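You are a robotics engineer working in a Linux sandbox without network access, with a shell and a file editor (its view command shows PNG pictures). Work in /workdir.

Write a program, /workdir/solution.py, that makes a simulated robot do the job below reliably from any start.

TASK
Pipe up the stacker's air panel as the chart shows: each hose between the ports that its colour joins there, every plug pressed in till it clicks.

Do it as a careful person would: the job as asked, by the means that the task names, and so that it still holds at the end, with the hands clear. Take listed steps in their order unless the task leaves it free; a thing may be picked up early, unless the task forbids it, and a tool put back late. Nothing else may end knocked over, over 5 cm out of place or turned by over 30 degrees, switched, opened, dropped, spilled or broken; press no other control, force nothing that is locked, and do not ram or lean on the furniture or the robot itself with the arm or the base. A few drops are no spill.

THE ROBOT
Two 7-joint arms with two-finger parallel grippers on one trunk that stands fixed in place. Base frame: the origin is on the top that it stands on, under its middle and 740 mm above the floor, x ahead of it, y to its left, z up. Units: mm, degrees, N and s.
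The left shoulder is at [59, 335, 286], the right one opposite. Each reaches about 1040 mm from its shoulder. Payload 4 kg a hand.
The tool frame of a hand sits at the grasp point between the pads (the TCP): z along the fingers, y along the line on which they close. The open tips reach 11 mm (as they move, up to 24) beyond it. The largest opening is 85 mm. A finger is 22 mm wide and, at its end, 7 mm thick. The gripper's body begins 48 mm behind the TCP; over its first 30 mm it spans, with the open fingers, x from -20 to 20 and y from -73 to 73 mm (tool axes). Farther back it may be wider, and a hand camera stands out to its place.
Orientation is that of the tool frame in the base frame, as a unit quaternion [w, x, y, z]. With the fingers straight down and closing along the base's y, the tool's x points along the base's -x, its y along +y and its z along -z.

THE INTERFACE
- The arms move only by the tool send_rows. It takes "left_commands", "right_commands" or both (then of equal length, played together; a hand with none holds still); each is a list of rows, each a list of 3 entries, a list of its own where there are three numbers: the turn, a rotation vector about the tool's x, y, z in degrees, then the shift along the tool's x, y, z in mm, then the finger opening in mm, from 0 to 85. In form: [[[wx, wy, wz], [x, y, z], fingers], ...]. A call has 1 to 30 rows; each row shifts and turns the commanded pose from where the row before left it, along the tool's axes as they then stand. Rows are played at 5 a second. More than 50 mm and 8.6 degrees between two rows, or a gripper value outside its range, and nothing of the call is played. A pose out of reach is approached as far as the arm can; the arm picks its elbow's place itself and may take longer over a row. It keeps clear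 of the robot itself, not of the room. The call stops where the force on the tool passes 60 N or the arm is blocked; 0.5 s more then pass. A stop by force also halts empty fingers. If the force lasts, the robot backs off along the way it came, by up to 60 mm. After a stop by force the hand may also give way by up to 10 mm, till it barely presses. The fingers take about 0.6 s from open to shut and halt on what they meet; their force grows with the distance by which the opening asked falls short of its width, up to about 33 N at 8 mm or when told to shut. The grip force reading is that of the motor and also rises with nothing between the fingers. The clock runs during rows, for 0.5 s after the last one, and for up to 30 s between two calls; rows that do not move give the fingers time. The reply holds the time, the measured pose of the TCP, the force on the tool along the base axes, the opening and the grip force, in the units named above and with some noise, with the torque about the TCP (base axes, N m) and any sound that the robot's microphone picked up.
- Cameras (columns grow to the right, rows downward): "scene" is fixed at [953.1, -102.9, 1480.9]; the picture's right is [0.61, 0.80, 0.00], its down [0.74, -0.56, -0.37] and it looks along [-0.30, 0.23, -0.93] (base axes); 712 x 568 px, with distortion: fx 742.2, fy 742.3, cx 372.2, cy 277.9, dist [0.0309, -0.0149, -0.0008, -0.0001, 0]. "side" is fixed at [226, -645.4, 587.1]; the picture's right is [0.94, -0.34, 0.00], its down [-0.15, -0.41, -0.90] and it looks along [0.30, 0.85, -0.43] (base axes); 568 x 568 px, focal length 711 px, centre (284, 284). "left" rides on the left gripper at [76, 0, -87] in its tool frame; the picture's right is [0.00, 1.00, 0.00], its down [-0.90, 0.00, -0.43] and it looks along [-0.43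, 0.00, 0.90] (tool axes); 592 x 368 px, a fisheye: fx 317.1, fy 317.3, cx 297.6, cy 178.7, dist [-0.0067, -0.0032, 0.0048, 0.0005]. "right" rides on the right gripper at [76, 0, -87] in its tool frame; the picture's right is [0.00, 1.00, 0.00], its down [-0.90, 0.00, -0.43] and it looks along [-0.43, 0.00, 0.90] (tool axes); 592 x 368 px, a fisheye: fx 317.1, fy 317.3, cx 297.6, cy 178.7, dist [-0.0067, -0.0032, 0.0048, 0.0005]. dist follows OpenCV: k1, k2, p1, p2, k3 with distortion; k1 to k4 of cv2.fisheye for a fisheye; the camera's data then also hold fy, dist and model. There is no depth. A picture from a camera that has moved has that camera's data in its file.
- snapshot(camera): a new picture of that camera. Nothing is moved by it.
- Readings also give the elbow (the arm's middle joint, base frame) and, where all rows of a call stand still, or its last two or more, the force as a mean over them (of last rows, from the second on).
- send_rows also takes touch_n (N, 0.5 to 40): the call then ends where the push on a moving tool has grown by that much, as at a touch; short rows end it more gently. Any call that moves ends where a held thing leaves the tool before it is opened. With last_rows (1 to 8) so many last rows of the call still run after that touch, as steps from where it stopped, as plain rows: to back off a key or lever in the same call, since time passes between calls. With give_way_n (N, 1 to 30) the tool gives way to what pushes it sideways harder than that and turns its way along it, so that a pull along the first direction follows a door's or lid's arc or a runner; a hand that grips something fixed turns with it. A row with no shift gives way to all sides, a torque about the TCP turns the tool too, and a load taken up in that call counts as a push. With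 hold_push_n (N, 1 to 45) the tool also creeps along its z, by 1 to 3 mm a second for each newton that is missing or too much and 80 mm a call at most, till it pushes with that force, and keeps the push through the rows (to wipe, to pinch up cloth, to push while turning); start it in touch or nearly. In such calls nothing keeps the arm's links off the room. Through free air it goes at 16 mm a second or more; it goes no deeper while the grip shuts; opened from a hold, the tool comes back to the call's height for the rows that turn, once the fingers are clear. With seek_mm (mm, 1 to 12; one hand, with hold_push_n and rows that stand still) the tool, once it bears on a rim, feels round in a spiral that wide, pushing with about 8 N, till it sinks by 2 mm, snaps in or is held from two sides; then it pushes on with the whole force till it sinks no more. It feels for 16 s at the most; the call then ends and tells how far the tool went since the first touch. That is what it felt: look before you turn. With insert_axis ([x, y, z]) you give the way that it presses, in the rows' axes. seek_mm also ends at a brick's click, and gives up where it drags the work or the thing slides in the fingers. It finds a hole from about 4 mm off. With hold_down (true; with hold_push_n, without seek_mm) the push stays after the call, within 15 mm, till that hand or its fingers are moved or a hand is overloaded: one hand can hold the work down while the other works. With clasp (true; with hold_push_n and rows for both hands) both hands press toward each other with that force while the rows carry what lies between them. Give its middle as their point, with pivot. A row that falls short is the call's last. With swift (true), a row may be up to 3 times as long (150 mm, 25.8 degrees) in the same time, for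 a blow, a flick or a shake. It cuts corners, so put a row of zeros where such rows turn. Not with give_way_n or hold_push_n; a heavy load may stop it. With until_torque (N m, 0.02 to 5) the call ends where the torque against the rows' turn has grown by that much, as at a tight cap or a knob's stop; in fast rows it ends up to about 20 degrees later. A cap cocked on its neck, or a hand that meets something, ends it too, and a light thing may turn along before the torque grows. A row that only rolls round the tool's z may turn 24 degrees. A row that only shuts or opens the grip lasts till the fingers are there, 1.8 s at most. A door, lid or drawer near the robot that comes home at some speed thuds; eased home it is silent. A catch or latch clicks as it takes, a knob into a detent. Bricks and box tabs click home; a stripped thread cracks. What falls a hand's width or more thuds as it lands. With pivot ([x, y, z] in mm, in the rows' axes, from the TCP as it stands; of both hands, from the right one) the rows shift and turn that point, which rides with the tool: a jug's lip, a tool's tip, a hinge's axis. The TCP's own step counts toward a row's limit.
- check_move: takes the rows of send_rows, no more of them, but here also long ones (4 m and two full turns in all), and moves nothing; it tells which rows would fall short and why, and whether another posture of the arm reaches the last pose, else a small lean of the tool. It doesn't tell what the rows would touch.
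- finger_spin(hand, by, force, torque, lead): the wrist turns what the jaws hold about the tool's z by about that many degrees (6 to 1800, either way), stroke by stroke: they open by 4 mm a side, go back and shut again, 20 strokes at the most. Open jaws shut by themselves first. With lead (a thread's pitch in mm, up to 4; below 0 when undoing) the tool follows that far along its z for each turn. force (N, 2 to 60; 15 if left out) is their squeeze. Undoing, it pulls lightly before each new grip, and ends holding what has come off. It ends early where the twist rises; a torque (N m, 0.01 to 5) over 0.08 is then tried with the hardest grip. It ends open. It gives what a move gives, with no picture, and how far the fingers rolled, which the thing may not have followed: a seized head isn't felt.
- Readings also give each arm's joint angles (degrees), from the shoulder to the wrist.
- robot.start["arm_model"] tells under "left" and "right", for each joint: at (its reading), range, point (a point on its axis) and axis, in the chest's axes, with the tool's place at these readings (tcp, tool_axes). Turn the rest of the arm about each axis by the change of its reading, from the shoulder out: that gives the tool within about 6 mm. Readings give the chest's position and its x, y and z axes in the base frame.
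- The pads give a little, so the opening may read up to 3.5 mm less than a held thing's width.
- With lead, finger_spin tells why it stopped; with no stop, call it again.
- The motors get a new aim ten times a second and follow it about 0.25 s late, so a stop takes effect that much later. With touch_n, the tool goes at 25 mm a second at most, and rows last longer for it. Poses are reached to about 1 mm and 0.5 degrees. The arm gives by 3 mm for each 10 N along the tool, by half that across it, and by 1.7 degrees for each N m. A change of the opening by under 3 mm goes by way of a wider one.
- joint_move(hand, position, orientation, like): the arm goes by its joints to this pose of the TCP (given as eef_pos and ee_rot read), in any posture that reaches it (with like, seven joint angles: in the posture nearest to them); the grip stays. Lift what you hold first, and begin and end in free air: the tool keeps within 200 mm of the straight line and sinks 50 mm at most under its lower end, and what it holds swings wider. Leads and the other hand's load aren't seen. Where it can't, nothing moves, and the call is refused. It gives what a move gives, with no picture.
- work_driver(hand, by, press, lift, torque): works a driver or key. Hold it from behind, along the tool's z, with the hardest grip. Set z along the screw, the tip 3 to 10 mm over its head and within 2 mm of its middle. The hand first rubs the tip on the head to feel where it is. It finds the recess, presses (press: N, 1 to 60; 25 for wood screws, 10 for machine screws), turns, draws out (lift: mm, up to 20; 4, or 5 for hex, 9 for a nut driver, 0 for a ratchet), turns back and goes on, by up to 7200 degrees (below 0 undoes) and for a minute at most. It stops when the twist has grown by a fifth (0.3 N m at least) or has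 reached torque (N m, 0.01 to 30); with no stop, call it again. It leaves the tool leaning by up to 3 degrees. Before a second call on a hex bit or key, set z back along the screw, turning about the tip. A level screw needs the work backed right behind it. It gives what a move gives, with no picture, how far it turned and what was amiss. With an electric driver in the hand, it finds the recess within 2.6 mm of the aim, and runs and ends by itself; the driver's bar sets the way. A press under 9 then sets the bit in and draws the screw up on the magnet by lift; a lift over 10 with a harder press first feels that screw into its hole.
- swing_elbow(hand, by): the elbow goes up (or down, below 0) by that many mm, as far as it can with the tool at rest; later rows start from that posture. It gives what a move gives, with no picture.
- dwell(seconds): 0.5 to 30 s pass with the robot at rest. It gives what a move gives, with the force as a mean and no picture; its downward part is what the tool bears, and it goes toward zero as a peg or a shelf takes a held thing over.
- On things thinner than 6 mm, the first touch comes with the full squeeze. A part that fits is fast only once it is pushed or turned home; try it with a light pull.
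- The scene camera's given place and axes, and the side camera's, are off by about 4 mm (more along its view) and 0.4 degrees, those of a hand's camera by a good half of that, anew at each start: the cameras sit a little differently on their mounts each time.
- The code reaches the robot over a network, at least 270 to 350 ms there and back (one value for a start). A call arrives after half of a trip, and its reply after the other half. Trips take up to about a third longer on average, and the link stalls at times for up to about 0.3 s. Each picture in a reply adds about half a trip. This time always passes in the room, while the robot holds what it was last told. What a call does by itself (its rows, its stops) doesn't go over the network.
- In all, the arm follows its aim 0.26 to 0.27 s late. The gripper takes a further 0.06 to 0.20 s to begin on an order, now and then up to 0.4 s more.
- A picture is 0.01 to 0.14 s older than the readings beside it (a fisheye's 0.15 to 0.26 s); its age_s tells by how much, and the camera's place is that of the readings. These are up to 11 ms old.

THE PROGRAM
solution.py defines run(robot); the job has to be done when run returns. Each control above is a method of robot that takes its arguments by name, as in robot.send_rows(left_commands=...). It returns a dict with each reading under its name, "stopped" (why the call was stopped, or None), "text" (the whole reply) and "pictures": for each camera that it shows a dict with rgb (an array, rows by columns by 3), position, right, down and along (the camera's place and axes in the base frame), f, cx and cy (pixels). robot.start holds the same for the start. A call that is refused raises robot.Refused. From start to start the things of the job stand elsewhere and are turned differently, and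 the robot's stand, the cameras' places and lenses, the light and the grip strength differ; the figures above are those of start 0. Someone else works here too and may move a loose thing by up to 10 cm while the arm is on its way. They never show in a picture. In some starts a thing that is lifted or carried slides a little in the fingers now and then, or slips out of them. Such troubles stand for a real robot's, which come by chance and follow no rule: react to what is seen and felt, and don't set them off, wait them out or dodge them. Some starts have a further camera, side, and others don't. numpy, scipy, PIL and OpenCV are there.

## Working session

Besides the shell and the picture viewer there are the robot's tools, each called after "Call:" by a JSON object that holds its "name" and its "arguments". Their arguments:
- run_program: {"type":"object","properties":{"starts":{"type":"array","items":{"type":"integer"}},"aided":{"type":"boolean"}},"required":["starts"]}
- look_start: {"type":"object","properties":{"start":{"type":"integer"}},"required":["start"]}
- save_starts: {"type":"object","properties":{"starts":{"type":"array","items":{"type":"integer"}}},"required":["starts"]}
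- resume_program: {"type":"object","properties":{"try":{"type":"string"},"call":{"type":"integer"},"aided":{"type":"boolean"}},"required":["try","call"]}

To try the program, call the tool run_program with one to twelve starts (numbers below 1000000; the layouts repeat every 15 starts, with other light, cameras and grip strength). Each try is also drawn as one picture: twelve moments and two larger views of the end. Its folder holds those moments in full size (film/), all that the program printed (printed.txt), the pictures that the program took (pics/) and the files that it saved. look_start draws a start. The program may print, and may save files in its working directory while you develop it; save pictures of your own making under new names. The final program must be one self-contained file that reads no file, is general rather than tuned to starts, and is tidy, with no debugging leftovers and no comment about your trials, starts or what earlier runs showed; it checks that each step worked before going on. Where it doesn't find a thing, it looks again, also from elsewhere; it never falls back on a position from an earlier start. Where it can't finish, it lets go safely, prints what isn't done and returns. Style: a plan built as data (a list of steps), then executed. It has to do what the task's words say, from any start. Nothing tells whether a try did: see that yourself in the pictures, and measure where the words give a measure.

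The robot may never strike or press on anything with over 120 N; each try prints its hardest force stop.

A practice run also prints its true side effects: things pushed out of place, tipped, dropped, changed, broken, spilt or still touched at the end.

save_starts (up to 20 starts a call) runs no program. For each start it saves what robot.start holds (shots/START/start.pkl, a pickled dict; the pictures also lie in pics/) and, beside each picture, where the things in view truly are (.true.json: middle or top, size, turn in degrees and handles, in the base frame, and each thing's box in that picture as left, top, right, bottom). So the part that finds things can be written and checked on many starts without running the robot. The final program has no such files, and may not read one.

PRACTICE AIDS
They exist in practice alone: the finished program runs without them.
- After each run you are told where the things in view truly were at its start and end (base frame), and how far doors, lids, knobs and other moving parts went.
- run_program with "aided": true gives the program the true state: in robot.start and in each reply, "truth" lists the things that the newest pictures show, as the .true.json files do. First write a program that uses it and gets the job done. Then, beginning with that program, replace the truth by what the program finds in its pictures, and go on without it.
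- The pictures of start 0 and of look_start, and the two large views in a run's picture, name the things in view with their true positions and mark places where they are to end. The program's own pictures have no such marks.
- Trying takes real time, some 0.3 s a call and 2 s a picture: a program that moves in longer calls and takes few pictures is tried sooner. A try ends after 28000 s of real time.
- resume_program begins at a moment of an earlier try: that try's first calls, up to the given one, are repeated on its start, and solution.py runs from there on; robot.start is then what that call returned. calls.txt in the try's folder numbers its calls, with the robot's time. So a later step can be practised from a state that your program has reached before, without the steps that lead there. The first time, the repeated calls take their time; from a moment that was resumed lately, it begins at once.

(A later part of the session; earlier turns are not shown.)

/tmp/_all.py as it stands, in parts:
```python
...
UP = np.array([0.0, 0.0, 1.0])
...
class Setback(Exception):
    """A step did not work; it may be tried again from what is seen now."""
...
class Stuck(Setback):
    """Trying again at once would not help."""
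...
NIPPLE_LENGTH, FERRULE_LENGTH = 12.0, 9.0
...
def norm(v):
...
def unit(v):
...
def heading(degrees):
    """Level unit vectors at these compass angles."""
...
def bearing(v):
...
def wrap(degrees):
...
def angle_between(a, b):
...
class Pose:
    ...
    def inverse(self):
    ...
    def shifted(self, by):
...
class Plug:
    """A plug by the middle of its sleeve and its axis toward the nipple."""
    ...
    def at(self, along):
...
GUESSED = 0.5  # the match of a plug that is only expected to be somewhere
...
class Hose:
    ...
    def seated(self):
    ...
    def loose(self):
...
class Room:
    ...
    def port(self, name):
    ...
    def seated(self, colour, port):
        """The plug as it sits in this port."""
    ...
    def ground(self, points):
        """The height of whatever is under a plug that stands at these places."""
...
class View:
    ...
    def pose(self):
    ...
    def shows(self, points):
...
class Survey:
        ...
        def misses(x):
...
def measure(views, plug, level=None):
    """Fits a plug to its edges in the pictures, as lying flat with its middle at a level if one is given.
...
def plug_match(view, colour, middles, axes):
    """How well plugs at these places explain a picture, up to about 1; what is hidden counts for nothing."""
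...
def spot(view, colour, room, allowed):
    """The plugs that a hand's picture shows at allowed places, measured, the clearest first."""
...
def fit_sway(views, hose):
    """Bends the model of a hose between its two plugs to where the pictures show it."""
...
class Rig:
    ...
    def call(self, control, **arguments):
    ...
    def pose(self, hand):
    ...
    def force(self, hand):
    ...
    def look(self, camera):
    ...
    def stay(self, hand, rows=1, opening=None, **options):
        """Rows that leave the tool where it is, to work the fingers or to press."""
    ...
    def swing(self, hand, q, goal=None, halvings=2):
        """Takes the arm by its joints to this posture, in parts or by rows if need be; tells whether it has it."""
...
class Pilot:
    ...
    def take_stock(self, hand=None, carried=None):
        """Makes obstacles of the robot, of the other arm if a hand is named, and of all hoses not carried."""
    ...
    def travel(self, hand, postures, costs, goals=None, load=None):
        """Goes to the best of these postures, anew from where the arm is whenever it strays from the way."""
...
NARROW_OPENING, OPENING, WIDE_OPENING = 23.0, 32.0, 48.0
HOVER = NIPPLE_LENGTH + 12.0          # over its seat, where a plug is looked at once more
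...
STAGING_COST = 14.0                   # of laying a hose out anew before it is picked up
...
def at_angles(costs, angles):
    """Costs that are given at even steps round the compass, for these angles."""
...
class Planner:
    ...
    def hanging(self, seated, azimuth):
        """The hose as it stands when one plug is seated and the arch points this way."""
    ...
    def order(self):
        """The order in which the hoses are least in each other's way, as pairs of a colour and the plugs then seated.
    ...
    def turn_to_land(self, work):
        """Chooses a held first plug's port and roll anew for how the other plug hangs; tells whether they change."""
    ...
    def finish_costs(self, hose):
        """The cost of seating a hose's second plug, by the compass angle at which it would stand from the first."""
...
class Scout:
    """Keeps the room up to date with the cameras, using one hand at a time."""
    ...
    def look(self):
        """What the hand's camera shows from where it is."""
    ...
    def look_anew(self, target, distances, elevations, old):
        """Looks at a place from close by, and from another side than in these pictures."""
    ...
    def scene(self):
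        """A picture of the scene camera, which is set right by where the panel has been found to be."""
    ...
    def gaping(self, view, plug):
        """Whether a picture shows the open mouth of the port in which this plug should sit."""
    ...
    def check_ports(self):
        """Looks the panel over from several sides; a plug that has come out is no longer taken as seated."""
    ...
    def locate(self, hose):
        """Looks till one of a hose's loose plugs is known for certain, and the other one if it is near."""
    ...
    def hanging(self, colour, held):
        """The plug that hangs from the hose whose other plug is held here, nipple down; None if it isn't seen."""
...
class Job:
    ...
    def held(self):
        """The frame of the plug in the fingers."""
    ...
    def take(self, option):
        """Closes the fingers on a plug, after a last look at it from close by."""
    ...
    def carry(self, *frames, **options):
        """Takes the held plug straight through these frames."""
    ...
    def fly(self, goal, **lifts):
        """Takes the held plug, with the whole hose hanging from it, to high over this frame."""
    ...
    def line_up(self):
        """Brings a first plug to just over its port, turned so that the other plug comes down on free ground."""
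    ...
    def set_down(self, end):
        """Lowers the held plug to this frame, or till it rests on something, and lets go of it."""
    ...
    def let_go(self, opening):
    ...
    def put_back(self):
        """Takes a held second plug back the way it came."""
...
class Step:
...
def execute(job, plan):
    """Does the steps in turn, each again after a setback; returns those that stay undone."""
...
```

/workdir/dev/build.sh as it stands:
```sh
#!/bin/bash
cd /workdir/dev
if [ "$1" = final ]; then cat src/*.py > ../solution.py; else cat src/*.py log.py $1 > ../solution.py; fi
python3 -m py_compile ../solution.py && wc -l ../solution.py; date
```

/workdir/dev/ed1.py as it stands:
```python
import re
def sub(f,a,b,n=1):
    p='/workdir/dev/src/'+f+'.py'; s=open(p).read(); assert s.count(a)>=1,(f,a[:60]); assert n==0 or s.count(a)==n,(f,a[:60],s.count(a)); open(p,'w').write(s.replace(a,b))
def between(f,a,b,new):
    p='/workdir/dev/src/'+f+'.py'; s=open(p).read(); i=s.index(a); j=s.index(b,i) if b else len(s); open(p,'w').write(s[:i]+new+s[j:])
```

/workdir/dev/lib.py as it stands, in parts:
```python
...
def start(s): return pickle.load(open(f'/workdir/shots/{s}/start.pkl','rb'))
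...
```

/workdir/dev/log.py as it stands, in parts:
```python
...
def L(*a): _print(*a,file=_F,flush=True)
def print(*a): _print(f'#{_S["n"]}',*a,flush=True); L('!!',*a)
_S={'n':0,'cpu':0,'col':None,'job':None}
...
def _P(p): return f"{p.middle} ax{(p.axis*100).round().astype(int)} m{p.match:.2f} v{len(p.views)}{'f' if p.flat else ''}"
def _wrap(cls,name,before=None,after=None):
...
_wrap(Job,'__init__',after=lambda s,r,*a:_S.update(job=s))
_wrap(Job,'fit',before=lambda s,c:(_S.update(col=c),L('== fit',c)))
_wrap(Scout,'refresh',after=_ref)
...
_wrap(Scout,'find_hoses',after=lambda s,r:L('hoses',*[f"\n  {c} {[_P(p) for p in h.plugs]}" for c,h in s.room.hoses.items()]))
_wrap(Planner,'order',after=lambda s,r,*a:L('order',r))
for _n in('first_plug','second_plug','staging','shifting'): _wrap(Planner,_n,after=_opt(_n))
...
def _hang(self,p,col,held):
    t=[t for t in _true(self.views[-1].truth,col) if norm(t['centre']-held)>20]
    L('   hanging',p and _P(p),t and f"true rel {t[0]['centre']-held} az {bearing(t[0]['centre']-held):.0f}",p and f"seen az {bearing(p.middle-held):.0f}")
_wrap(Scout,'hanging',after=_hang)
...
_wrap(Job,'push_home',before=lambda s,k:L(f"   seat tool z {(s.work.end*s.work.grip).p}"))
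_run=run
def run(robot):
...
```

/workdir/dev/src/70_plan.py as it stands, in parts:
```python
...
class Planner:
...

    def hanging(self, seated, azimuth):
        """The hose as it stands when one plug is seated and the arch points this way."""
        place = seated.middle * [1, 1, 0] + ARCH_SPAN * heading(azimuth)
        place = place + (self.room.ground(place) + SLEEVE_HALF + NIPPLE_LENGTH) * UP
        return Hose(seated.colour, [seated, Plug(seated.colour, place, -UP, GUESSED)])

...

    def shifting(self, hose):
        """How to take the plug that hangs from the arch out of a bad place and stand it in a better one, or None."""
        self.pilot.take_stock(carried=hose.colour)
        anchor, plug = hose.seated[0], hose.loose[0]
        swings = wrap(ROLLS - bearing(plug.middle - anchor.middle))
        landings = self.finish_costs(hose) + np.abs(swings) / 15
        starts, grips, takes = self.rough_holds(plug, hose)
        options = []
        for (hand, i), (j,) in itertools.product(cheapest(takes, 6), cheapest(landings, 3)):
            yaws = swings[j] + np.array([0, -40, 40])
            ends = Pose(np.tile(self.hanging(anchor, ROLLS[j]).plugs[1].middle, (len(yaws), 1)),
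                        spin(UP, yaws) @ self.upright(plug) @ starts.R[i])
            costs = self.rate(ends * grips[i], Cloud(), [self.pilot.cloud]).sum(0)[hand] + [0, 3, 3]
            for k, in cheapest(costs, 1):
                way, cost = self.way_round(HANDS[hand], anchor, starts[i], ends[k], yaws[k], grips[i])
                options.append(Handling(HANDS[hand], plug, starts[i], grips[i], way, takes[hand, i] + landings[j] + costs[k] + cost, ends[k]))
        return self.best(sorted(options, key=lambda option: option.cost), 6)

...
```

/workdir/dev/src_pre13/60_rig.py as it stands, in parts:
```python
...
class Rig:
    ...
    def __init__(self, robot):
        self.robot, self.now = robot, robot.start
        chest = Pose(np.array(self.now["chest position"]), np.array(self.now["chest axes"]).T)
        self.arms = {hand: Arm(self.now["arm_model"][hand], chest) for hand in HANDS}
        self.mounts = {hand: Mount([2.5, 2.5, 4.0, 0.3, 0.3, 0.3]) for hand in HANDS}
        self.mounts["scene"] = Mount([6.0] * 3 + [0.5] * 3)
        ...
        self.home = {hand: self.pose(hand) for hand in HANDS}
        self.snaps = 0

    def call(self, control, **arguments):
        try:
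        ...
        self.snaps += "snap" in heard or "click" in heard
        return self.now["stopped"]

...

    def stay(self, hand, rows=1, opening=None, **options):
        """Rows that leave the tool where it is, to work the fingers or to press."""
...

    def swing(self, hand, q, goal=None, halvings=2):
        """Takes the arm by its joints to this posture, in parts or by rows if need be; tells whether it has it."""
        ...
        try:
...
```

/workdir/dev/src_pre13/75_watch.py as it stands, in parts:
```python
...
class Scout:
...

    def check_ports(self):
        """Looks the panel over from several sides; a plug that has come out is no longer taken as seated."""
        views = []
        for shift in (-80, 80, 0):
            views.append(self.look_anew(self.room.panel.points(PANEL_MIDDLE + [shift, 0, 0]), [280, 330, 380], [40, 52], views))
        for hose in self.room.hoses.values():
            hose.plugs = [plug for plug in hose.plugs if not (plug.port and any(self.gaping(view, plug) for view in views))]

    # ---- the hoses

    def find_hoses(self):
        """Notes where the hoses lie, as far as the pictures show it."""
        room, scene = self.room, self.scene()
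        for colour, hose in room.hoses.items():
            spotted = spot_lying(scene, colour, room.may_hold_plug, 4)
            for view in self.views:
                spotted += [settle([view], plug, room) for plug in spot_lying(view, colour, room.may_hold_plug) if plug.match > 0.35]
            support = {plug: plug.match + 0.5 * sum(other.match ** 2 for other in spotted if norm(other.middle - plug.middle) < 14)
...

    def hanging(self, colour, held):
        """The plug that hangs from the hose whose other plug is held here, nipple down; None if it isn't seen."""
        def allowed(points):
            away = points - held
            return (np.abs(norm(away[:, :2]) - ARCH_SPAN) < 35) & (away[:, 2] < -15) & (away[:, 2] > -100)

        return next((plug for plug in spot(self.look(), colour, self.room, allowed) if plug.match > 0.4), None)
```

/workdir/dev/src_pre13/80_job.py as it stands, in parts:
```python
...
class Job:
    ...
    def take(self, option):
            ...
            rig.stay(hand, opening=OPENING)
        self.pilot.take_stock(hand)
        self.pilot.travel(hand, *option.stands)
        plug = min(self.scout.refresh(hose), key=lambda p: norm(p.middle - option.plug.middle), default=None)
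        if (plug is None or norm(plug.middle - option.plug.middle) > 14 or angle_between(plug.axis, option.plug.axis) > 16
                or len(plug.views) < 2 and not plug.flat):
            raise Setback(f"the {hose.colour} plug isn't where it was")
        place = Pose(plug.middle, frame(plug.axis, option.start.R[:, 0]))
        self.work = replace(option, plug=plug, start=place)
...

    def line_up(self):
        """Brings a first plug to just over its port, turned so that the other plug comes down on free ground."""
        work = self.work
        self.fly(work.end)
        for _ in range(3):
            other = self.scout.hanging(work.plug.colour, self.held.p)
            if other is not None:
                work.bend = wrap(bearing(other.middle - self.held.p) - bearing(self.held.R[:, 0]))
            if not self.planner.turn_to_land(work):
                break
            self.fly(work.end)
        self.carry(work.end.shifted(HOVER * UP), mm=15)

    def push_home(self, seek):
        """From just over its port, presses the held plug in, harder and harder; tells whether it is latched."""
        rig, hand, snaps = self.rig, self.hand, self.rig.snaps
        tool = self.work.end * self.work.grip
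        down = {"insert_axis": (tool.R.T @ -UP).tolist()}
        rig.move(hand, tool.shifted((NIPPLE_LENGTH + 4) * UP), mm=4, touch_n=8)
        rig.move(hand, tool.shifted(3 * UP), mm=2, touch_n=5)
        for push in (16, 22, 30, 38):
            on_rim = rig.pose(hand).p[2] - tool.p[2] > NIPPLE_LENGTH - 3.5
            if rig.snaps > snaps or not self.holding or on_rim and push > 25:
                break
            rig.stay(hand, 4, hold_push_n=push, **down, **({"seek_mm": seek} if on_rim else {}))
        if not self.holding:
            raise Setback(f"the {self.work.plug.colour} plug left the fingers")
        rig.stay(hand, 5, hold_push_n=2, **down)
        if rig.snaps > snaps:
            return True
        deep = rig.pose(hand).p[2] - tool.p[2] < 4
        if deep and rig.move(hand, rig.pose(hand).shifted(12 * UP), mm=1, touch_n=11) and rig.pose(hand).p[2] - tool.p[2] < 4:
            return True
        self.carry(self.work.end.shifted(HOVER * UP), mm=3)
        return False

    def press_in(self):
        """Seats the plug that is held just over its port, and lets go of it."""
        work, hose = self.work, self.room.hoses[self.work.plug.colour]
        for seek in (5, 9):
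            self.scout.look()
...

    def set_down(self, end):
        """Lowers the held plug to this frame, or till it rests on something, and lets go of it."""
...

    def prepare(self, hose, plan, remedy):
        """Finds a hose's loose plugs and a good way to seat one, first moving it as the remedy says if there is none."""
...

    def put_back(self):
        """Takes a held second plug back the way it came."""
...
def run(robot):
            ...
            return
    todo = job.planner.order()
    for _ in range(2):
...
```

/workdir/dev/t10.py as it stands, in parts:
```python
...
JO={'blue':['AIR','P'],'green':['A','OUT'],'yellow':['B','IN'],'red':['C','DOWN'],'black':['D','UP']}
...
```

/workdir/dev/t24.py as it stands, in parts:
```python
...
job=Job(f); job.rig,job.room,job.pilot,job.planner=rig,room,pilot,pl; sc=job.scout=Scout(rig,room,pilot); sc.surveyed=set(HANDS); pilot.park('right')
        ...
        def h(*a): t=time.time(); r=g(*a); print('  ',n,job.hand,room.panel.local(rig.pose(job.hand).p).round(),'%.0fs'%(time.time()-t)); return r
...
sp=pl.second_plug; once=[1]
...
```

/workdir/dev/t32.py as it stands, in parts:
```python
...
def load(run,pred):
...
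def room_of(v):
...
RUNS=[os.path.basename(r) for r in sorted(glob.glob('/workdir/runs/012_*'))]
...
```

```bash
cd /workdir/dev; cat > e4.py <<'EOF'
from ed1 import *
sub('60_rig','''        self.snaps = 0
''','''        self.snaps = self.pops = 0  # how often a plug was heard to latch, and to be pulled out
''')
sub('60_rig','''        return self.now["stopped"]''','''        self.pops += "pop" in heard
        return self.now["stopped"]''')
between('60_rig','    def stay(self','    def swing(','''    def stay(self, hand, rows=1, opening=None, shift=(0, 0, 0), **options):
        """Rows that leave the tool where it is but for a small shift, to work the fingers or to press."""
        if opening is not None:
            self.opening[hand] = float(opening)
        shifts = [(self.pose(hand).R.T @ shift).tolist()] + [[0, 0, 0]] * (rows - 1)
        return self.call("send_rows", **{hand + "_commands": [[[0, 0, 0], s, self.opening[hand]] for s in shifts]}, **options)

    def press(self, hand, push, seek=None):
        """Presses straight down, feeling round for a hole this far or else yielding to what pushes sideways."""
        options = {"seek_mm": seek} if seek else {"shift": 0.25 * self.force(hand).clip(-10, 10) * [1, 1, 0]}
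        self.stay(hand, 4, hold_push_n=push, insert_axis=(self.pose(hand).R.T @ -UP).tolist(), **options)

''')
# ---- job
between('80_job','        self.pilot.take_stock(hand)\n        self.pilot.travel(hand, *option.stands)','        plug = min(','''        self.pilot.take_stock(hand)
        self.pilot.travel(hand, *option.stands)
        tool = option.start * option.grip
        away = rig.pose(hand).p - tool.p
        if norm(away) > 100 and rig.move(hand, tool.shifted(75 * unit(away)), mm=10, touch_n=8):
            raise Setback(f"the hand met something on its way to the {hose.colour} plug")
''')
between('80_job','    def line_up(self):','    def set_down(','''    def line_up(self):
        """Brings a first plug to just over its port, turned so that the other plug comes down on free ground."""
        work = self.work
        self.fly(work.end)
        for _ in range(3):
            azimuth = self.scout.hanging(work.plug.colour, self.held.p)
            if azimuth is not None:
                work.bend = wrap(azimuth - bearing(self.held.R[:, 0]))
            if not self.planner.turn_to_land(work):
                break
            self.fly(work.end)
        self.carry(work.end.shifted(HOVER * UP), mm=12)

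    def push_home(self, seek):
        """From just over its port, presses the held plug in, harder and harder; tells whether it clicked."""
        rig, hand, work, snaps = self.rig, self.hand, self.work, self.rig.snaps

        def height():
            return self.held.p[2] - work.end.p[2]

        def press():
            for push in (16, 22, 28):
                if rig.snaps == snaps and self.holding and -5 < height() < 4 * NIPPLE_LENGTH - push:
                    rig.press(hand, push, seek * (height() > (NIPPLE_LENGTH - 3.5 if push == 16 else 5)))
            rig.press(hand, 2)

        rig.move(hand, work.end.shifted((NIPPLE_LENGTH + 4) * UP) * work.grip, mm=4, touch_n=8)
        rig.move(hand, work.end.shifted(3 * UP) * work.grip, mm=2, touch_n=5)
        press()
        if rig.snaps == snaps and self.holding and height() < 5:
            self.grip_higher()
            press()
        return rig.snaps > snaps

    def grip_higher(self):
        """Takes a new hold farther up a plug that is nearly home, as the pads may be resting on the port."""
        rig, hand, work = self.rig, self.hand, self.work
        rig.stay(hand, opening=NARROW_OPENING)
        rig.move(hand, work.end.shifted(7 * UP) * work.grip, mm=3, touch_n=8)
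        rig.stay(hand, opening=0)
        work.grip = work.end.shifted(2 * UP).inverse() * rig.pose(hand)

    def press_in(self):
        """Seats the plug that is held just over its port, and lets go of it."""
        work, hose = self.work, self.room.hoses[self.work.plug.colour]
        for seek in (5, 9):
            self.scout.look()
            clicked = self.push_home(seek)
            if clicked or not self.holding:
                break
            self.carry(work.end.shifted(HOVER * UP), mm=3)
        else:
            raise Setback(f"the {hose.colour} plug didn't click into {work.port}")
        plug = self.room.seated(hose.colour, work.port)
        hose.plugs = [plug] + hose.seated if hose.seated else self.planner.hanging(plug, bearing(work.end.R[:, 0]) + work.bend).plugs
        hose.sway = np.zeros((2, 3))
        self.let_go(OPENING)
        if not clicked or self.scout.gaping(self.scout.look(), plug):
            plug.port, plug.match = None, GUESSED
            raise Setback(f"the {hose.colour} plug isn't in {work.port}")

''')
between('80_job','    def prepare(self','    def put_back(','''    def shift(self, move):
        self.take(move)
        self.carry(*move.way, mm=12)
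        self.set_down(move.end)

    def prepare(self, hose, plan, remedy):
        """Finds a hose's loose plugs and a good way to seat one, first moving it as the remedy says if there is none."""
        for attempt in range(4):
            self.scout.locate(hose)
            option = plan(hose, fussy=attempt < 2)
            if attempt == 3 or option is not None and self.misses[hose.colour] % 4 < 2:
                break
            move = remedy(hose)
            if move is None:
                option = option or plan(hose, fussy=False)
                break
            self.shift(move)
        if option is None:
            raise Stuck(f"no {hose.colour} plug can be taken as it lies")
        return option

    def seat_first(self, hose):
        self.take(self.prepare(hose, self.planner.first_plug, self.planner.staging))
        self.carry(*self.work.way, mm=15)
        self.line_up()
        self.press_in()

    def seat_second(self, hose):
        self.take(self.prepare(hose, self.planner.second_plug, self.planner.shifting))
        self.carry(*self.work.way, mm=10, touch_n=9)
        self.press_in()
        fit_sway([self.scout.look(), self.scout.scene()], hose)

    def stand_aside(self, hose):
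        """Sees to it that the loose plug of a hose that is to wait stands out of the way."""
        self.scout.locate(hose)
        move = self.planner.shifting(hose) if self.planner.badly_placed(hose) else None
        if move is not None:
            self.shift(move)
            self.scout.locate(hose)

    def fit(self, colour, plugs=2):
        """Goes on with a hose till so many of its plugs are seated."""
        hose = self.room.hoses[colour]
        if self.rig.pops:
            self.scout.check_ports()
        if plugs == 2:
            self.planner.pauses.pop(colour, None)
        if not hose.seated:
            self.seat_first(hose)
        if len(hose.seated) < 2:
            self.seat_second(hose) if plugs == 2 else self.stand_aside(hose)

''')
sub('70_plan','''    def shifting(self, hose):''','''    def badly_placed(self, hose):
        """Whether the plug that hangs from the arch is worth standing elsewhere."""
        self.pilot.take_stock(carried=hose.colour)
        costs = self.finish_costs(hose)
        return at_angles(costs, bearing(hose.loose[0].middle - hose.seated[0].middle)) > costs.min() + 1.5 * STAGING_COST

    def shifting(self, hose):''')
between('80_job','    todo = job.planner.order()',None,'''    turns = job.planner.order()
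    for _ in range(3):
        execute(job, [Step(f"fit the {colour} hose", job.fit, (colour, plugs), tries=6) for colour, plugs in turns]
                + [Step("check the ports", scout.check_ports)])
        turns = [(colour, 2) for colour, hose in hoses.items() if len(hose.seated) < 2]
        if not turns:
            break
    undone = [f"fit the {colour} hose" for colour, _ in turns] + execute(job, [Step("clear the hands", job.clear_hands)])
    print("Not done: " + "; ".join(undone) if undone else "All hoses are in.")
''')
between('75_watch','    def hanging(self',None,'''    def hanging(self, colour, held):
        """The compass angle at which a hose's other plug comes to hang from the one held here; None if it isn't seen."""
        def allowed(points):
            away = points - held
            return (np.abs(norm(away[:, :2]) - 90) < 60) & (away[:, 2] < -60) & (away[:, 2] > -200)

        angles = []
        for wait in (3, 1, 1, 2, 2):
            self.rig.call("dwell", seconds=wait)
            angles.append(next((bearing(plug.middle - held) for plug in spot(self.look(), colour, self.room, allowed)
                                if plug.match > 0.4), np.nan))
            if len(angles) > 1 and (np.isnan(angles[-2:]).all() or abs(wrap(angles[-1] - angles[-2])) < 12):
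                break
        return None if np.isnan(angles[-1]) else angles[-1]


''')
EOF
python3 e4.py; grep -n "lifts" src/*.py; cat t32.py | head -40
```

```text
src/70_plan.py:85:    def soft_cost(tools, cloud, lifts=(45, 90, 145, 205)):
src/70_plan.py:88:        ways = [tools.backed(back) for back in (0, 35, 70)] + [tools.shifted(lift * UP) for lift in lifts]
src/70_plan.py:323:    def over(self, hand, tool, lifts=(150, 220, 300)):
src/70_plan.py:329:        for lift in lifts:
src/80_job.py:76:    def fly(self, goal, **lifts):
src/80_job.py:79:        self.pilot.travel(self.hand, *self.planner.over(self.hand, goal * self.work.grip, **lifts), self.planner.load_cost(self.work))
src/80_job.py:233:                self.fly(end, lifts=(LIFT, 170, 240))
from lib import *
def load(run,pred):
    mounts={h:Mount([2.5]*3+[.3]*3) for h in HANDS}; mounts['scene']=Mount([6]*3+[.5]*3); out=[]
    with open(f'/workdir/runs/{run}/log.pkl','rb') as f:
        while True:
            try: d=pickle.load(f)
            except EOFError: break
            if not pred(d) and d['n']>14: continue
            d['pic']['rgb']=cv2.imdecode(d['pic']['rgb'],-1)
            c=d['cam']; n=d['now']
            hand=(Pose(np.array(n[c+'_eef_pos']),q2R(n[c+'_ee_rot'])),n[c+'_grip_width']) if c in HANDS else ()
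            v=View(d['pic'],mounts[c],*hand); v.raw=d['pic']['rgb']; v.n=d['n']; v.cam=c; v.who=d['who']; v.truth=d['truth']; v.now=n; v.state=d['state']; v.run=run
            mounts[c].learn(d['err'])
            if pred(d): out.append(v)
    return out
def room_of(v):
    room=Room(); s=v.state; room.panel=Pose(*s['panel']); room.chart=s['chart'] and Pose(*s['chart'])
    for c,ps in s['hoses'].items(): room.hoses[c].plugs=[Plug(c,m,a,k,p) for m,a,k,p in ps]
    return room
RUNS=[os.path.basename(r) for r in sorted(glob.glob('/workdir/runs/012_*'))]
if __name__=='__main__':
  ims=[]
  for run in RUNS:
    out=[]
    for v in load(run,lambda d:d['who'].startswith('look<hanging')):
        room=room_of(v); col=v.state['col']; held=(v.tool*Pose(*v.state['grip']).inverse()).p
        t=[t for t in v.truth if t['name']==col+' hose plug' and norm(t['centre']-held)>20]
        def allowed(points):
            away = points - held
            return (norm(away[:, :2]) < 150) & (away[:, 2] < -70) & (away[:, 2] > -200)
        P=spot(v,col,room,allowed); p=P[0] if P else None
        if not t: out.append(f'{v.n} no truth'); continue
        rel=t[0]['centre']-held; px=v.project(np.array(t[0]['centre'],float))
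        out.append(f"{v.n}:{col[:3]} r{norm(rel[:2]):.0f} z{rel[2]:.0f} "+(f"m{p.match:.1f} daz{wrap(bearing(p.middle-held)-bearing(rel)):.0f} e{norm(p.middle-t[0]['centre']):.0f}" if p else 'NONE'))
        if p is None or p.match<.4 or norm(p.middle-t[0]['centre'])>25:
            im=v.raw.copy(); cv2.circle(im,tuple(int(x) for x in px),22,(255,0,255),1); ims.append(cv2.putText(im,f"{run[-2:]} {v.n} {col}",(4,14),0,.5,(255,0,255),1))
    print(run[-2:],' | '.join(out))
  save('m1',cv2.resize(mont(ims[:16],4),None,fx=.8,fy=.8)); print(len(ims))
```

```bash
cd /workdir/dev; python3 - <<'EOF'
from ed1 import *
sub('80_job','''                if rig.snaps == snaps and self.holding and -5 < height() < 4 * NIPPLE_LENGTH - push:
                    rig.press(hand, push, seek * (height() > (NIPPLE_LENGTH - 3.5 if push == 16 else 5)))
''','''                if rig.snaps == snaps and self.holding and height() > -5:
                    on_rim = height() > (NIPPLE_LENGTH - 3.5 if push == 16 else 5)
                    rig.press(hand, push, seek if on_rim else None)
''')
EOF
cat > t40.py <<'EOF'
from t32 import *
from t10 import JO
rows=[]
for run in RUNS:
    V=load(run,lambda d:'check_ports' in d['who'])
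    for v in V:
        room=room_of(v); sc=Scout.__new__(Scout); sc.room=room
        for col in JO:
            for port in JO[col]:
                p=room.seated(col,port)
                if not v.shows(p.at(np.array([-12,12]))).all(): continue
                t=[t for t in v.truth if t['name']==col+' hose plug' and norm(t['centre']-p.at(1.5))<25]
                off=min([norm(x['centre']-p.at(1.5)) for x in t],default=99)
                f=measure([v],p); sight=unit(p.middle-v.pose.p); miss=norm(np.cross(f.middle-p.middle,sight))
                rows.append((run[-2:],v.n,col,port,off,f.match,miss,norm(f.middle-p.middle),angle_between(f.axis,p.axis),sc.gaping(v,p),plug_match(v,col,p.middle[None],p.axis[None])[0],norm(p.middle-v.pose.p)))
pickle.dump(rows,open('ev.pkl','wb'))
EOF
export OMP_NUM_THREADS=1; python3 t40.py; python3 - <<'EOF'
import pickle,numpy as np
R=pickle.load(open('/workdir/dev/ev.pkl','rb'))
A=np.array([r[4:] for r in R],float); inn=A[:,0]<5
print(len(A),inn.sum())
for name,k in (('match',1),('miss',2),('dist',3),('ang',4),('pm',6),('range',7)):
    print(name,'in',np.percentile(A[inn,k],[5,15,25,50,75,95]).round(2),'out',np.percentile(A[~inn,k],[5,50,75,90,95,100]).round(2))
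print('gaping in',A[inn,5].sum(),'out',A[~inn,5].sum(),(~inn).sum())
for thr in (.3,.4,.5):
    ok=(A[:,1]>thr)&(A[:,2]<3.5); print(thr,ok[inn].mean().round(2),ok[~inn].sum(), {c:np.mean([o for o,r,i in zip(ok,R,inn) if i and r[2]==c]).round(2) for c in ('blue','green','yellow','red','black')})
    ok=(A[:,6]>thr); print(' pm',thr,ok[inn].mean().round(2),ok[~inn].sum(), {c:np.mean([o for o,r,i in zip(ok,R,inn) if i and r[2]==c]).round(2) for c in ('blue','green','yellow','red','black')})
for r in R:
    if r[4]>=5 and (r[5]>.3 and r[6]<3.5 or r[10]>.3): print([round(x,2) if isinstance(x,float) else x for x in r])
EOF
```

```text
Traceback (most recent call last):
  File "<stdin>", line 3, in <module>
IndexError: too many indices for array: array is 1-dimensional, but 2 were indexed
```

```bash
cd /workdir/dev; grep -h " look " /workdir/runs/012_start22/log.txt | sed 's/.*(\(.*\)) cpu.*/\1/' | sort | uniq -c | sort -rn | head -20; sed -i "s/'check_ports' in d\['who'\]/d['n']>40 and d['who']=='look<look_at<look_anew' and all(h is None or len(h)==0 or h[0][3] for h in d['state']['hoses'].values())/" t40.py; export OMP_NUM_THREADS=1; python3 t40.py; cat > t41.py <<'EOF'
import pickle,numpy as np
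R=pickle.load(open('/workdir/dev/ev.pkl','rb'))
A=np.array([r[4:] for r in R],float); inn=A[:,0]<5
print(len(A),inn.sum())
for name,k in (('match',1),('miss',2),('dist',3),('ang',4),('pm',6),('range',7)):
    print(name,'in',np.percentile(A[inn,k],[5,15,25,50,75,95]).round(2),'out',np.percentile(A[~inn,k],[5,50,75,90,95,100]).round(2))
print('gaping in',A[inn,5].sum(),'out',A[~inn,5].sum(),(~inn).sum())
for thr in (.3,.4,.5):
    ok=(A[:,1]>thr)&(A[:,2]<3.5); print(thr,ok[inn].mean().round(2),ok[~inn].sum(), {c:np.mean([o for o,r,i in zip(ok,R,inn) if i and r[2]==c]).round(2) for c in ('blue','green','yellow','red','black')})
    ok=(A[:,6]>thr); print(' pm',thr,ok[inn].mean().round(2),ok[~inn].sum(), {c:np.mean([o for o,r,i in zip(ok,R,inn) if i and r[2]==c]).round(2) for c in ('blue','green','yellow','red','black')})
for r in R:
    if r[4]>=5 and (r[5]>.3 and r[6]<3.5 or r[10]>.3): print([round(float(x),2) if isinstance(x,float) else x for x in r])
EOF
python3 t41.py
```

```text
     27 look<look_at<look_anew
     14 look<refresh<g
     10 look<press_in<seat_second
     10 look<press_in<seat_first
      7 look<look_at<survey_ports
      5 scene<seat_second<fit
      5 look<take<seat_second
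      5 look<take<seat_first
      5 look<hanging<g
      2 look<take<prepare
      1 scene<find_hoses<g
      1 look<look_at<read_chart
      1 find_panel<execute<run
942 718
match in [0.02 0.1  0.2  0.43 0.61 0.78] out [-0.    0.    0.    0.01  0.06  0.89]
miss in [0.23 0.46 0.62 1.08 1.76 4.7 ] out [ 0.    1.1   4.11  8.49 12.73 28.47]
dist in [ 1.08  1.89  2.88  5.9  13.09 81.55] out [  0.     1.85  16.02  34.39  66.53 209.05]
ang in [ 0.94  1.65  2.38  4.76  9.84 25.1 ] out [ 0.    0.23 16.16 31.39 40.27 64.81]
pm in [0.08 0.2  0.29 0.43 0.55 0.74] out [-0.1   0.    0.    0.03  0.1   0.4 ]
range in [211.09 241.46 264.29 314.97 370.55 448.63] out [192.48 314.65 356.13 395.5  410.97 483.6 ]
gaping in 0.0 out 49.0 224
0.3 0.65 0 {'blue': np.float64(0.71), 'green': np.float64(0.69), 'yellow': np.float64(0.7), 'red': np.float64(0.65), 'black': np.float64(0.52)}
 pm 0.3 0.73 2 {'blue': np.float64(0.79), 'green': np.float64(0.77), 'yellow': np.float64(0.72), 'red': np.float64(0.73), 'black': np.float64(0.65)}
0.4 0.53 0 {'blue': np.float64(0.65), 'green': np.float64(0.58), 'yellow': np.float64(0.55), 'red': np.float64(0.54), 'black': np.float64(0.34)}
 pm 0.4 0.57 1 {'blue': np.float64(0.63), 'green': np.float64(0.61), 'yellow': np.float64(0.58), 'red': np.float64(0.63), 'black': np.float64(0.43)}
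0.5 0.42 0 {'blue': np.float64(0.55), 'green': np.float64(0.52), 'yellow': np.float64(0.4), 'red': np.float64(0.42), 'black': np.float64(0.22)}
 pm 0.5 0.35 0 {'blue': np.float64(0.39), 'green': np.float64(0.43), 'yellow': np.float64(0.46), 'red': np.float64(0.34), 'black': np.float64(0.19)}
['27', 343, 'blue', 'P', 5.16, 0.89, 4.19, 8.22, 6.76, False, 0.4, 190.47]
['27', 362, 'blue', 'P', 5.16, 0.49, 3.76, 4.48, 2.07, False, 0.37, 304.96]
```

```bash
cd /workdir/dev; python3 - <<'EOF'
from ed1 import *
between('75_watch','    def check_ports(self):','    # ---- the hoses','''    def check_ports(self):
        """Looks till each seated plug has been seen in its port; one that isn't there is no longer taken as seated."""
        doubted, gone, views = [plug for hose in self.room.hoses.values() for plug in hose.seated], [], []
        self.rig.pops = 0
        for attempt in range(8):
            if not doubted:
                break
            near = [plug.middle for plug in doubted if norm(plug.middle - doubted[attempt % len(doubted)].middle) < 210]
            with contextlib.suppress(Unreachable):
                views.append(view := self.look_anew(np.mean(near, 0), [270, 320, 370], [38, 50], views))
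                gone += [plug for plug in doubted if self.gaping(view, plug)]
                doubted = [plug for plug in doubted if plug not in gone
                           and plug_match(view, plug.colour, plug.at(np.array([-1.0, 1.0])), np.array([-UP, -UP])).max() < 0.22]
        for plug in gone + doubted:
            self.room.hoses[plug.colour].plugs.remove(plug)

''')
sub('80_job','''        self.carry(*self.work.way, mm=10, touch_n=9)''','''        self.carry(self.work.start.shifted(15 * UP), mm=8)
        self.carry(*self.work.way, mm=10, touch_n=9)''')
s=open('log.py').read()
s=s.replace("before=lambda s,c:(_S.update(col=c),L('== fit',c))","before=lambda s,c,n:(_S.update(col=c),L('== fit',c,n))")
s=s.replace("L('order',r)","L('order',r,s.pauses)")
s=s.replace("""    L('   hanging',p and _P(p),t and f"true rel {t[0]['centre']-held} az {bearing(t[0]['centre']-held):.0f}",p and f"seen az {bearing(p.middle-held):.0f}")""","""    L('   hanging',p and round(p),t and f"true rel {t[0]['centre']-held} az {bearing(t[0]['centre']-held):.0f}")""")
s=s.replace("_run=run","""_wrap(Job,'grip_higher',before=lambda s:L('   grip higher'))
_wrap(Scout,'check_ports',before=lambda s:L('== check'),after=lambda s,r:L('   checked',{c:len(h.seated) for c,h in s.room.hoses.items()}))
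_run=run""")
open('log.py','w').write(s)
EOF
./build.sh; cat fake.py; cat t24.py; cat ops.py
```

```text
2565 ../solution.py
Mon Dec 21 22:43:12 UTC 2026
# kinematic stand-in for the robot, to try the planning offline
from lib import *
class Fake:
    class Refused(Exception): pass
    def __init__(s,k):
        s.start=start(k); s.now=dict(s.start); s.t=0
        chest=Pose(np.array(s.start['chest position']),np.array(s.start['chest axes']).T)
        s.arms={h:Arm(s.start['arm_model'][h],chest) for h in HANDS}
    def _set(s,h,q):
        T=s.arms[h].chain(q)[2]; x,y,z,w=Rotation.from_matrix(T.R).as_quat()
        s.now={**s.now,h+'_joint angles':list(q),h+'_eef_pos':list(T.p),h+'_ee_rot':[w,x,y,z],'time':s.t,'stopped':None}; return s.now
    def joint_move(s,hand,position,orientation,like):
        s.t+=1.3+np.abs(np.array(like)-s.now[hand+'_joint angles']).max()/19; return s._set(hand,np.array(like))
    def send_rows(s,**k):
        h='left' if 'left_commands' in k else 'right'; q=np.array(s.now[h+'_joint angles']); T=s.arms[h].chain(q)[2]
        for w,d,g in k[h+'_commands']:
            T=T*Pose(np.array(d,float),turn(w)); q,ok=s.arms[h].follow(q,T); s.t+=.2
            if not ok or s.arms[h].margin(q)<0: print('      !! short',q)
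        s.t+=.9; s.now={**s.now,h+'_grip_width':g if g>0 else 16}
        return s._set(h,q)
    def snapshot(s,camera): return {'pictures':{camera:s.start['pictures'][camera]}}
from t10 import *
import fake
s=int(sys.argv[1]); f,rig,room,pilot,pl,ch=setup(s)
known = [room.panel.points([(x, y, 0) for x in PANEL_BLOCKS[0, :2] for y in PANEL_BLOCKS[0, 2:4]]),room.chart.points([[-CHART_HALF_WIDTH, 0, 0], [CHART_HALF_WIDTH, 0, 0]])]
room.claim(np.concatenate(known + [hose.curve() for hose in room.hoses.values()]))
job=Job(f); job.rig,job.room,job.pilot,job.planner=rig,room,pilot,pl; sc=job.scout=Scout(rig,room,pilot); sc.surveyed=set(HANDS); pilot.park('right')
def ref(h,*a):
    for p in h.loose: p.match=1; p.flat=True
    return h.loose
sc.refresh=sc.locate=ref; sc.look=sc.scene=lambda:None; sc.gaping=lambda *a:False
sc.hanging=lambda c,p:Plug(c,p+76*heading(bearing(job.held.R[:,0])+job.tried.bend+20),-UP)
import lib; lib.fit_sway=lambda *a:0
fails=[int(x) for x in sys.argv[2]]; sr=f.send_rows
def send(**k):
    r=sr(**k); r['heard']=''
    if k.get('hold_push_n')==16 and not (fails and fails.pop(0)): r['heard']='snap'
    return r
f.send_rows=send
for n in ('lay_down','put_back','set_down','press_in','line_up'):
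    def w(n=n,g=getattr(job,n)):
        def h(*a): t=time.time(); r=g(*a); print('  ',n,job.hand,room.panel.local(rig.pose(job.hand).p).round(),'%.0fs'%(time.time()-t)); return r
        return h
    setattr(job,n,w())
sp=pl.second_plug; once=[1]
pl.second_plug=lambda h: None if once and once.pop() else sp(h)
print(execute(job,[Step(c,job.fit,(c,),6) for c in sys.argv[3:]]),f.t); job.clear_hands()
import sys,re
for run in sys.argv[1:]:
    print('=====',run); n=0; out=[]
    for l in open(f'/workdir/runs/{run}/log.txt'):
        m=re.match(r'\s+#(\d+)',l)
        if m: n=int(m.group(1))
        l=l.strip()
        if l.startswith('survey'): print(re.sub(r'\s+',' ',l)[:50])
        if l.startswith('order'): print(l)
        m=re.match(r'(first_plug|second_plug|staging|shifting) (\w+) (\w+) cost ([\d.]+) tilt (-?\d+) plug \[(.*?)\] x-from (-?\d+) (.*)',l)
        if m:
            p=[round(float(x)) for x in m[6].split()]
            rest=re.sub(r' top \d+| bend 0.0|\.0','',m[8]) if m[1][1]!='t' and m[1]!='shifting' else ''
            out.append(f"\n#{n} {m[1][:3]} {m[2]}{'R' if m[3]=='right' else ''} c{float(m[4]):.0f} t{m[5]} {p if m[1]!='first_plug' else ''} {'f'+m[7] if m[1]=='second_plug' else ''} {rest}")
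        elif re.match(r'(first_plug|second_plug|staging|shifting) None',l): out.append(' '+l[:3]+'None')
        elif l.startswith('turn'):
            m=re.match(r'turn (\w+) (\w+) from (-?\d+) bend (-?\d+) finish ([\d.]+)',l); out.append(f" turn({m[2]} {m[3]},b{m[4]},fin{float(m[5]):.0f})")
        elif l.startswith('!!'): out.append(f' !!#{n} '+l.split(': ',1)[-1][:45])
        elif ' snap' in l: out.append(' S')
        elif ' pop' in l: out.append(f' POP#{n}')
    print(''.join(out))
```

```bash
cd /workdir/dev; python3 - <<'EOF'
s=open('t24.py').read()
s=s.replace("sc.hanging=lambda c,p:Plug(c,p+76*heading(bearing(job.held.R[:,0])+job.tried.bend+20),-UP)","sc.hanging=lambda c,p:bearing(job.held.R[:,0])+job.work.bend+8")
s=s.replace("pl.second_plug=lambda h: None if once and once.pop() else sp(h)","pl.second_plug=lambda h,fussy: None if once and once.pop() else sp(h,fussy)\npl.pauses={'black':('D','red')}")
s=s.replace("[Step(c,job.fit,(c,),6) for c in sys.argv[3:]]","[Step(c,job.fit,(c[:-1],int(c[-1])),6) for c in sys.argv[3:]]")
s=s.replace("'press_in','line_up'","'press_in','line_up','grip_higher','stand_aside'")
s=s.replace("if k.get('hold_push_n')==16 and","if k.get('hold_push_n')==22 and")
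open('t24.py','w').write(s)
EOF
export OMP_NUM_THREADS=1 OPENBLAS_NUM_THREADS=1; (timeout 500 python3 t24.py 1 1111 black1 red2 black2 > o1.txt 2>&1 &); timeout 500 python3 t24.py 2 001111 green2 yellow2 > o2.txt 2>&1; sleep 45; cat o1.txt o2.txt
```

```text
   set_down left [223. 191.  94.] 0s
   line_up left [ 84.  16. 101.] 1s
   grip_higher left [84. 16. 84.] 0s
   grip_higher left [84. 16. 89.] 0s
black1: the black plug didn't click into D
   set_down left [207. 128.  75.] 0s
   lay_down left [207. 128.  75.] 6s
   line_up left [ 79.  11. 102.] 0s
   press_in left [ 51.  39. 138.] 0s
   stand_aside left [ 51.  39. 138.] 0s
   set_down left [-305. -113.   75.] 0s
   line_up left [ 77. 145. 109.] 1s
   press_in left [ 22. 130. 128.] 0s
   set_down left [ 40.  86. 123.] 0s
   press_in left [ -1.  26. 138.] 0s
   press_in left [-29. 184. 173.] 0s
[] 329.4179969627772
   line_up left [-51. 143. 112.] 6s
   press_in left [-15. 126. 148.] 0s
   set_down left [-61.  53. 105.] 0s
   press_in left [  1. -27. 138.] 0s
   set_down left [-356.   83.   64.] 0s
   line_up left [ 11. -11. 102.] 1s
   grip_higher left [ 11. -11.  85.] 0s
   grip_higher left [ 11. -11.  90.] 0s
yellow2: the yellow plug didn't click into B
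   set_down left [-408.   97.   64.] 0s
   lay_down left [-408.   97.   64.] 7s
   line_up left [ 15.  -4. 102.] 1s
   press_in left [ 53. -14. 138.] 0s
   press_in left [-156.   68.  107.] 0s
[] 295.62738113060703
```

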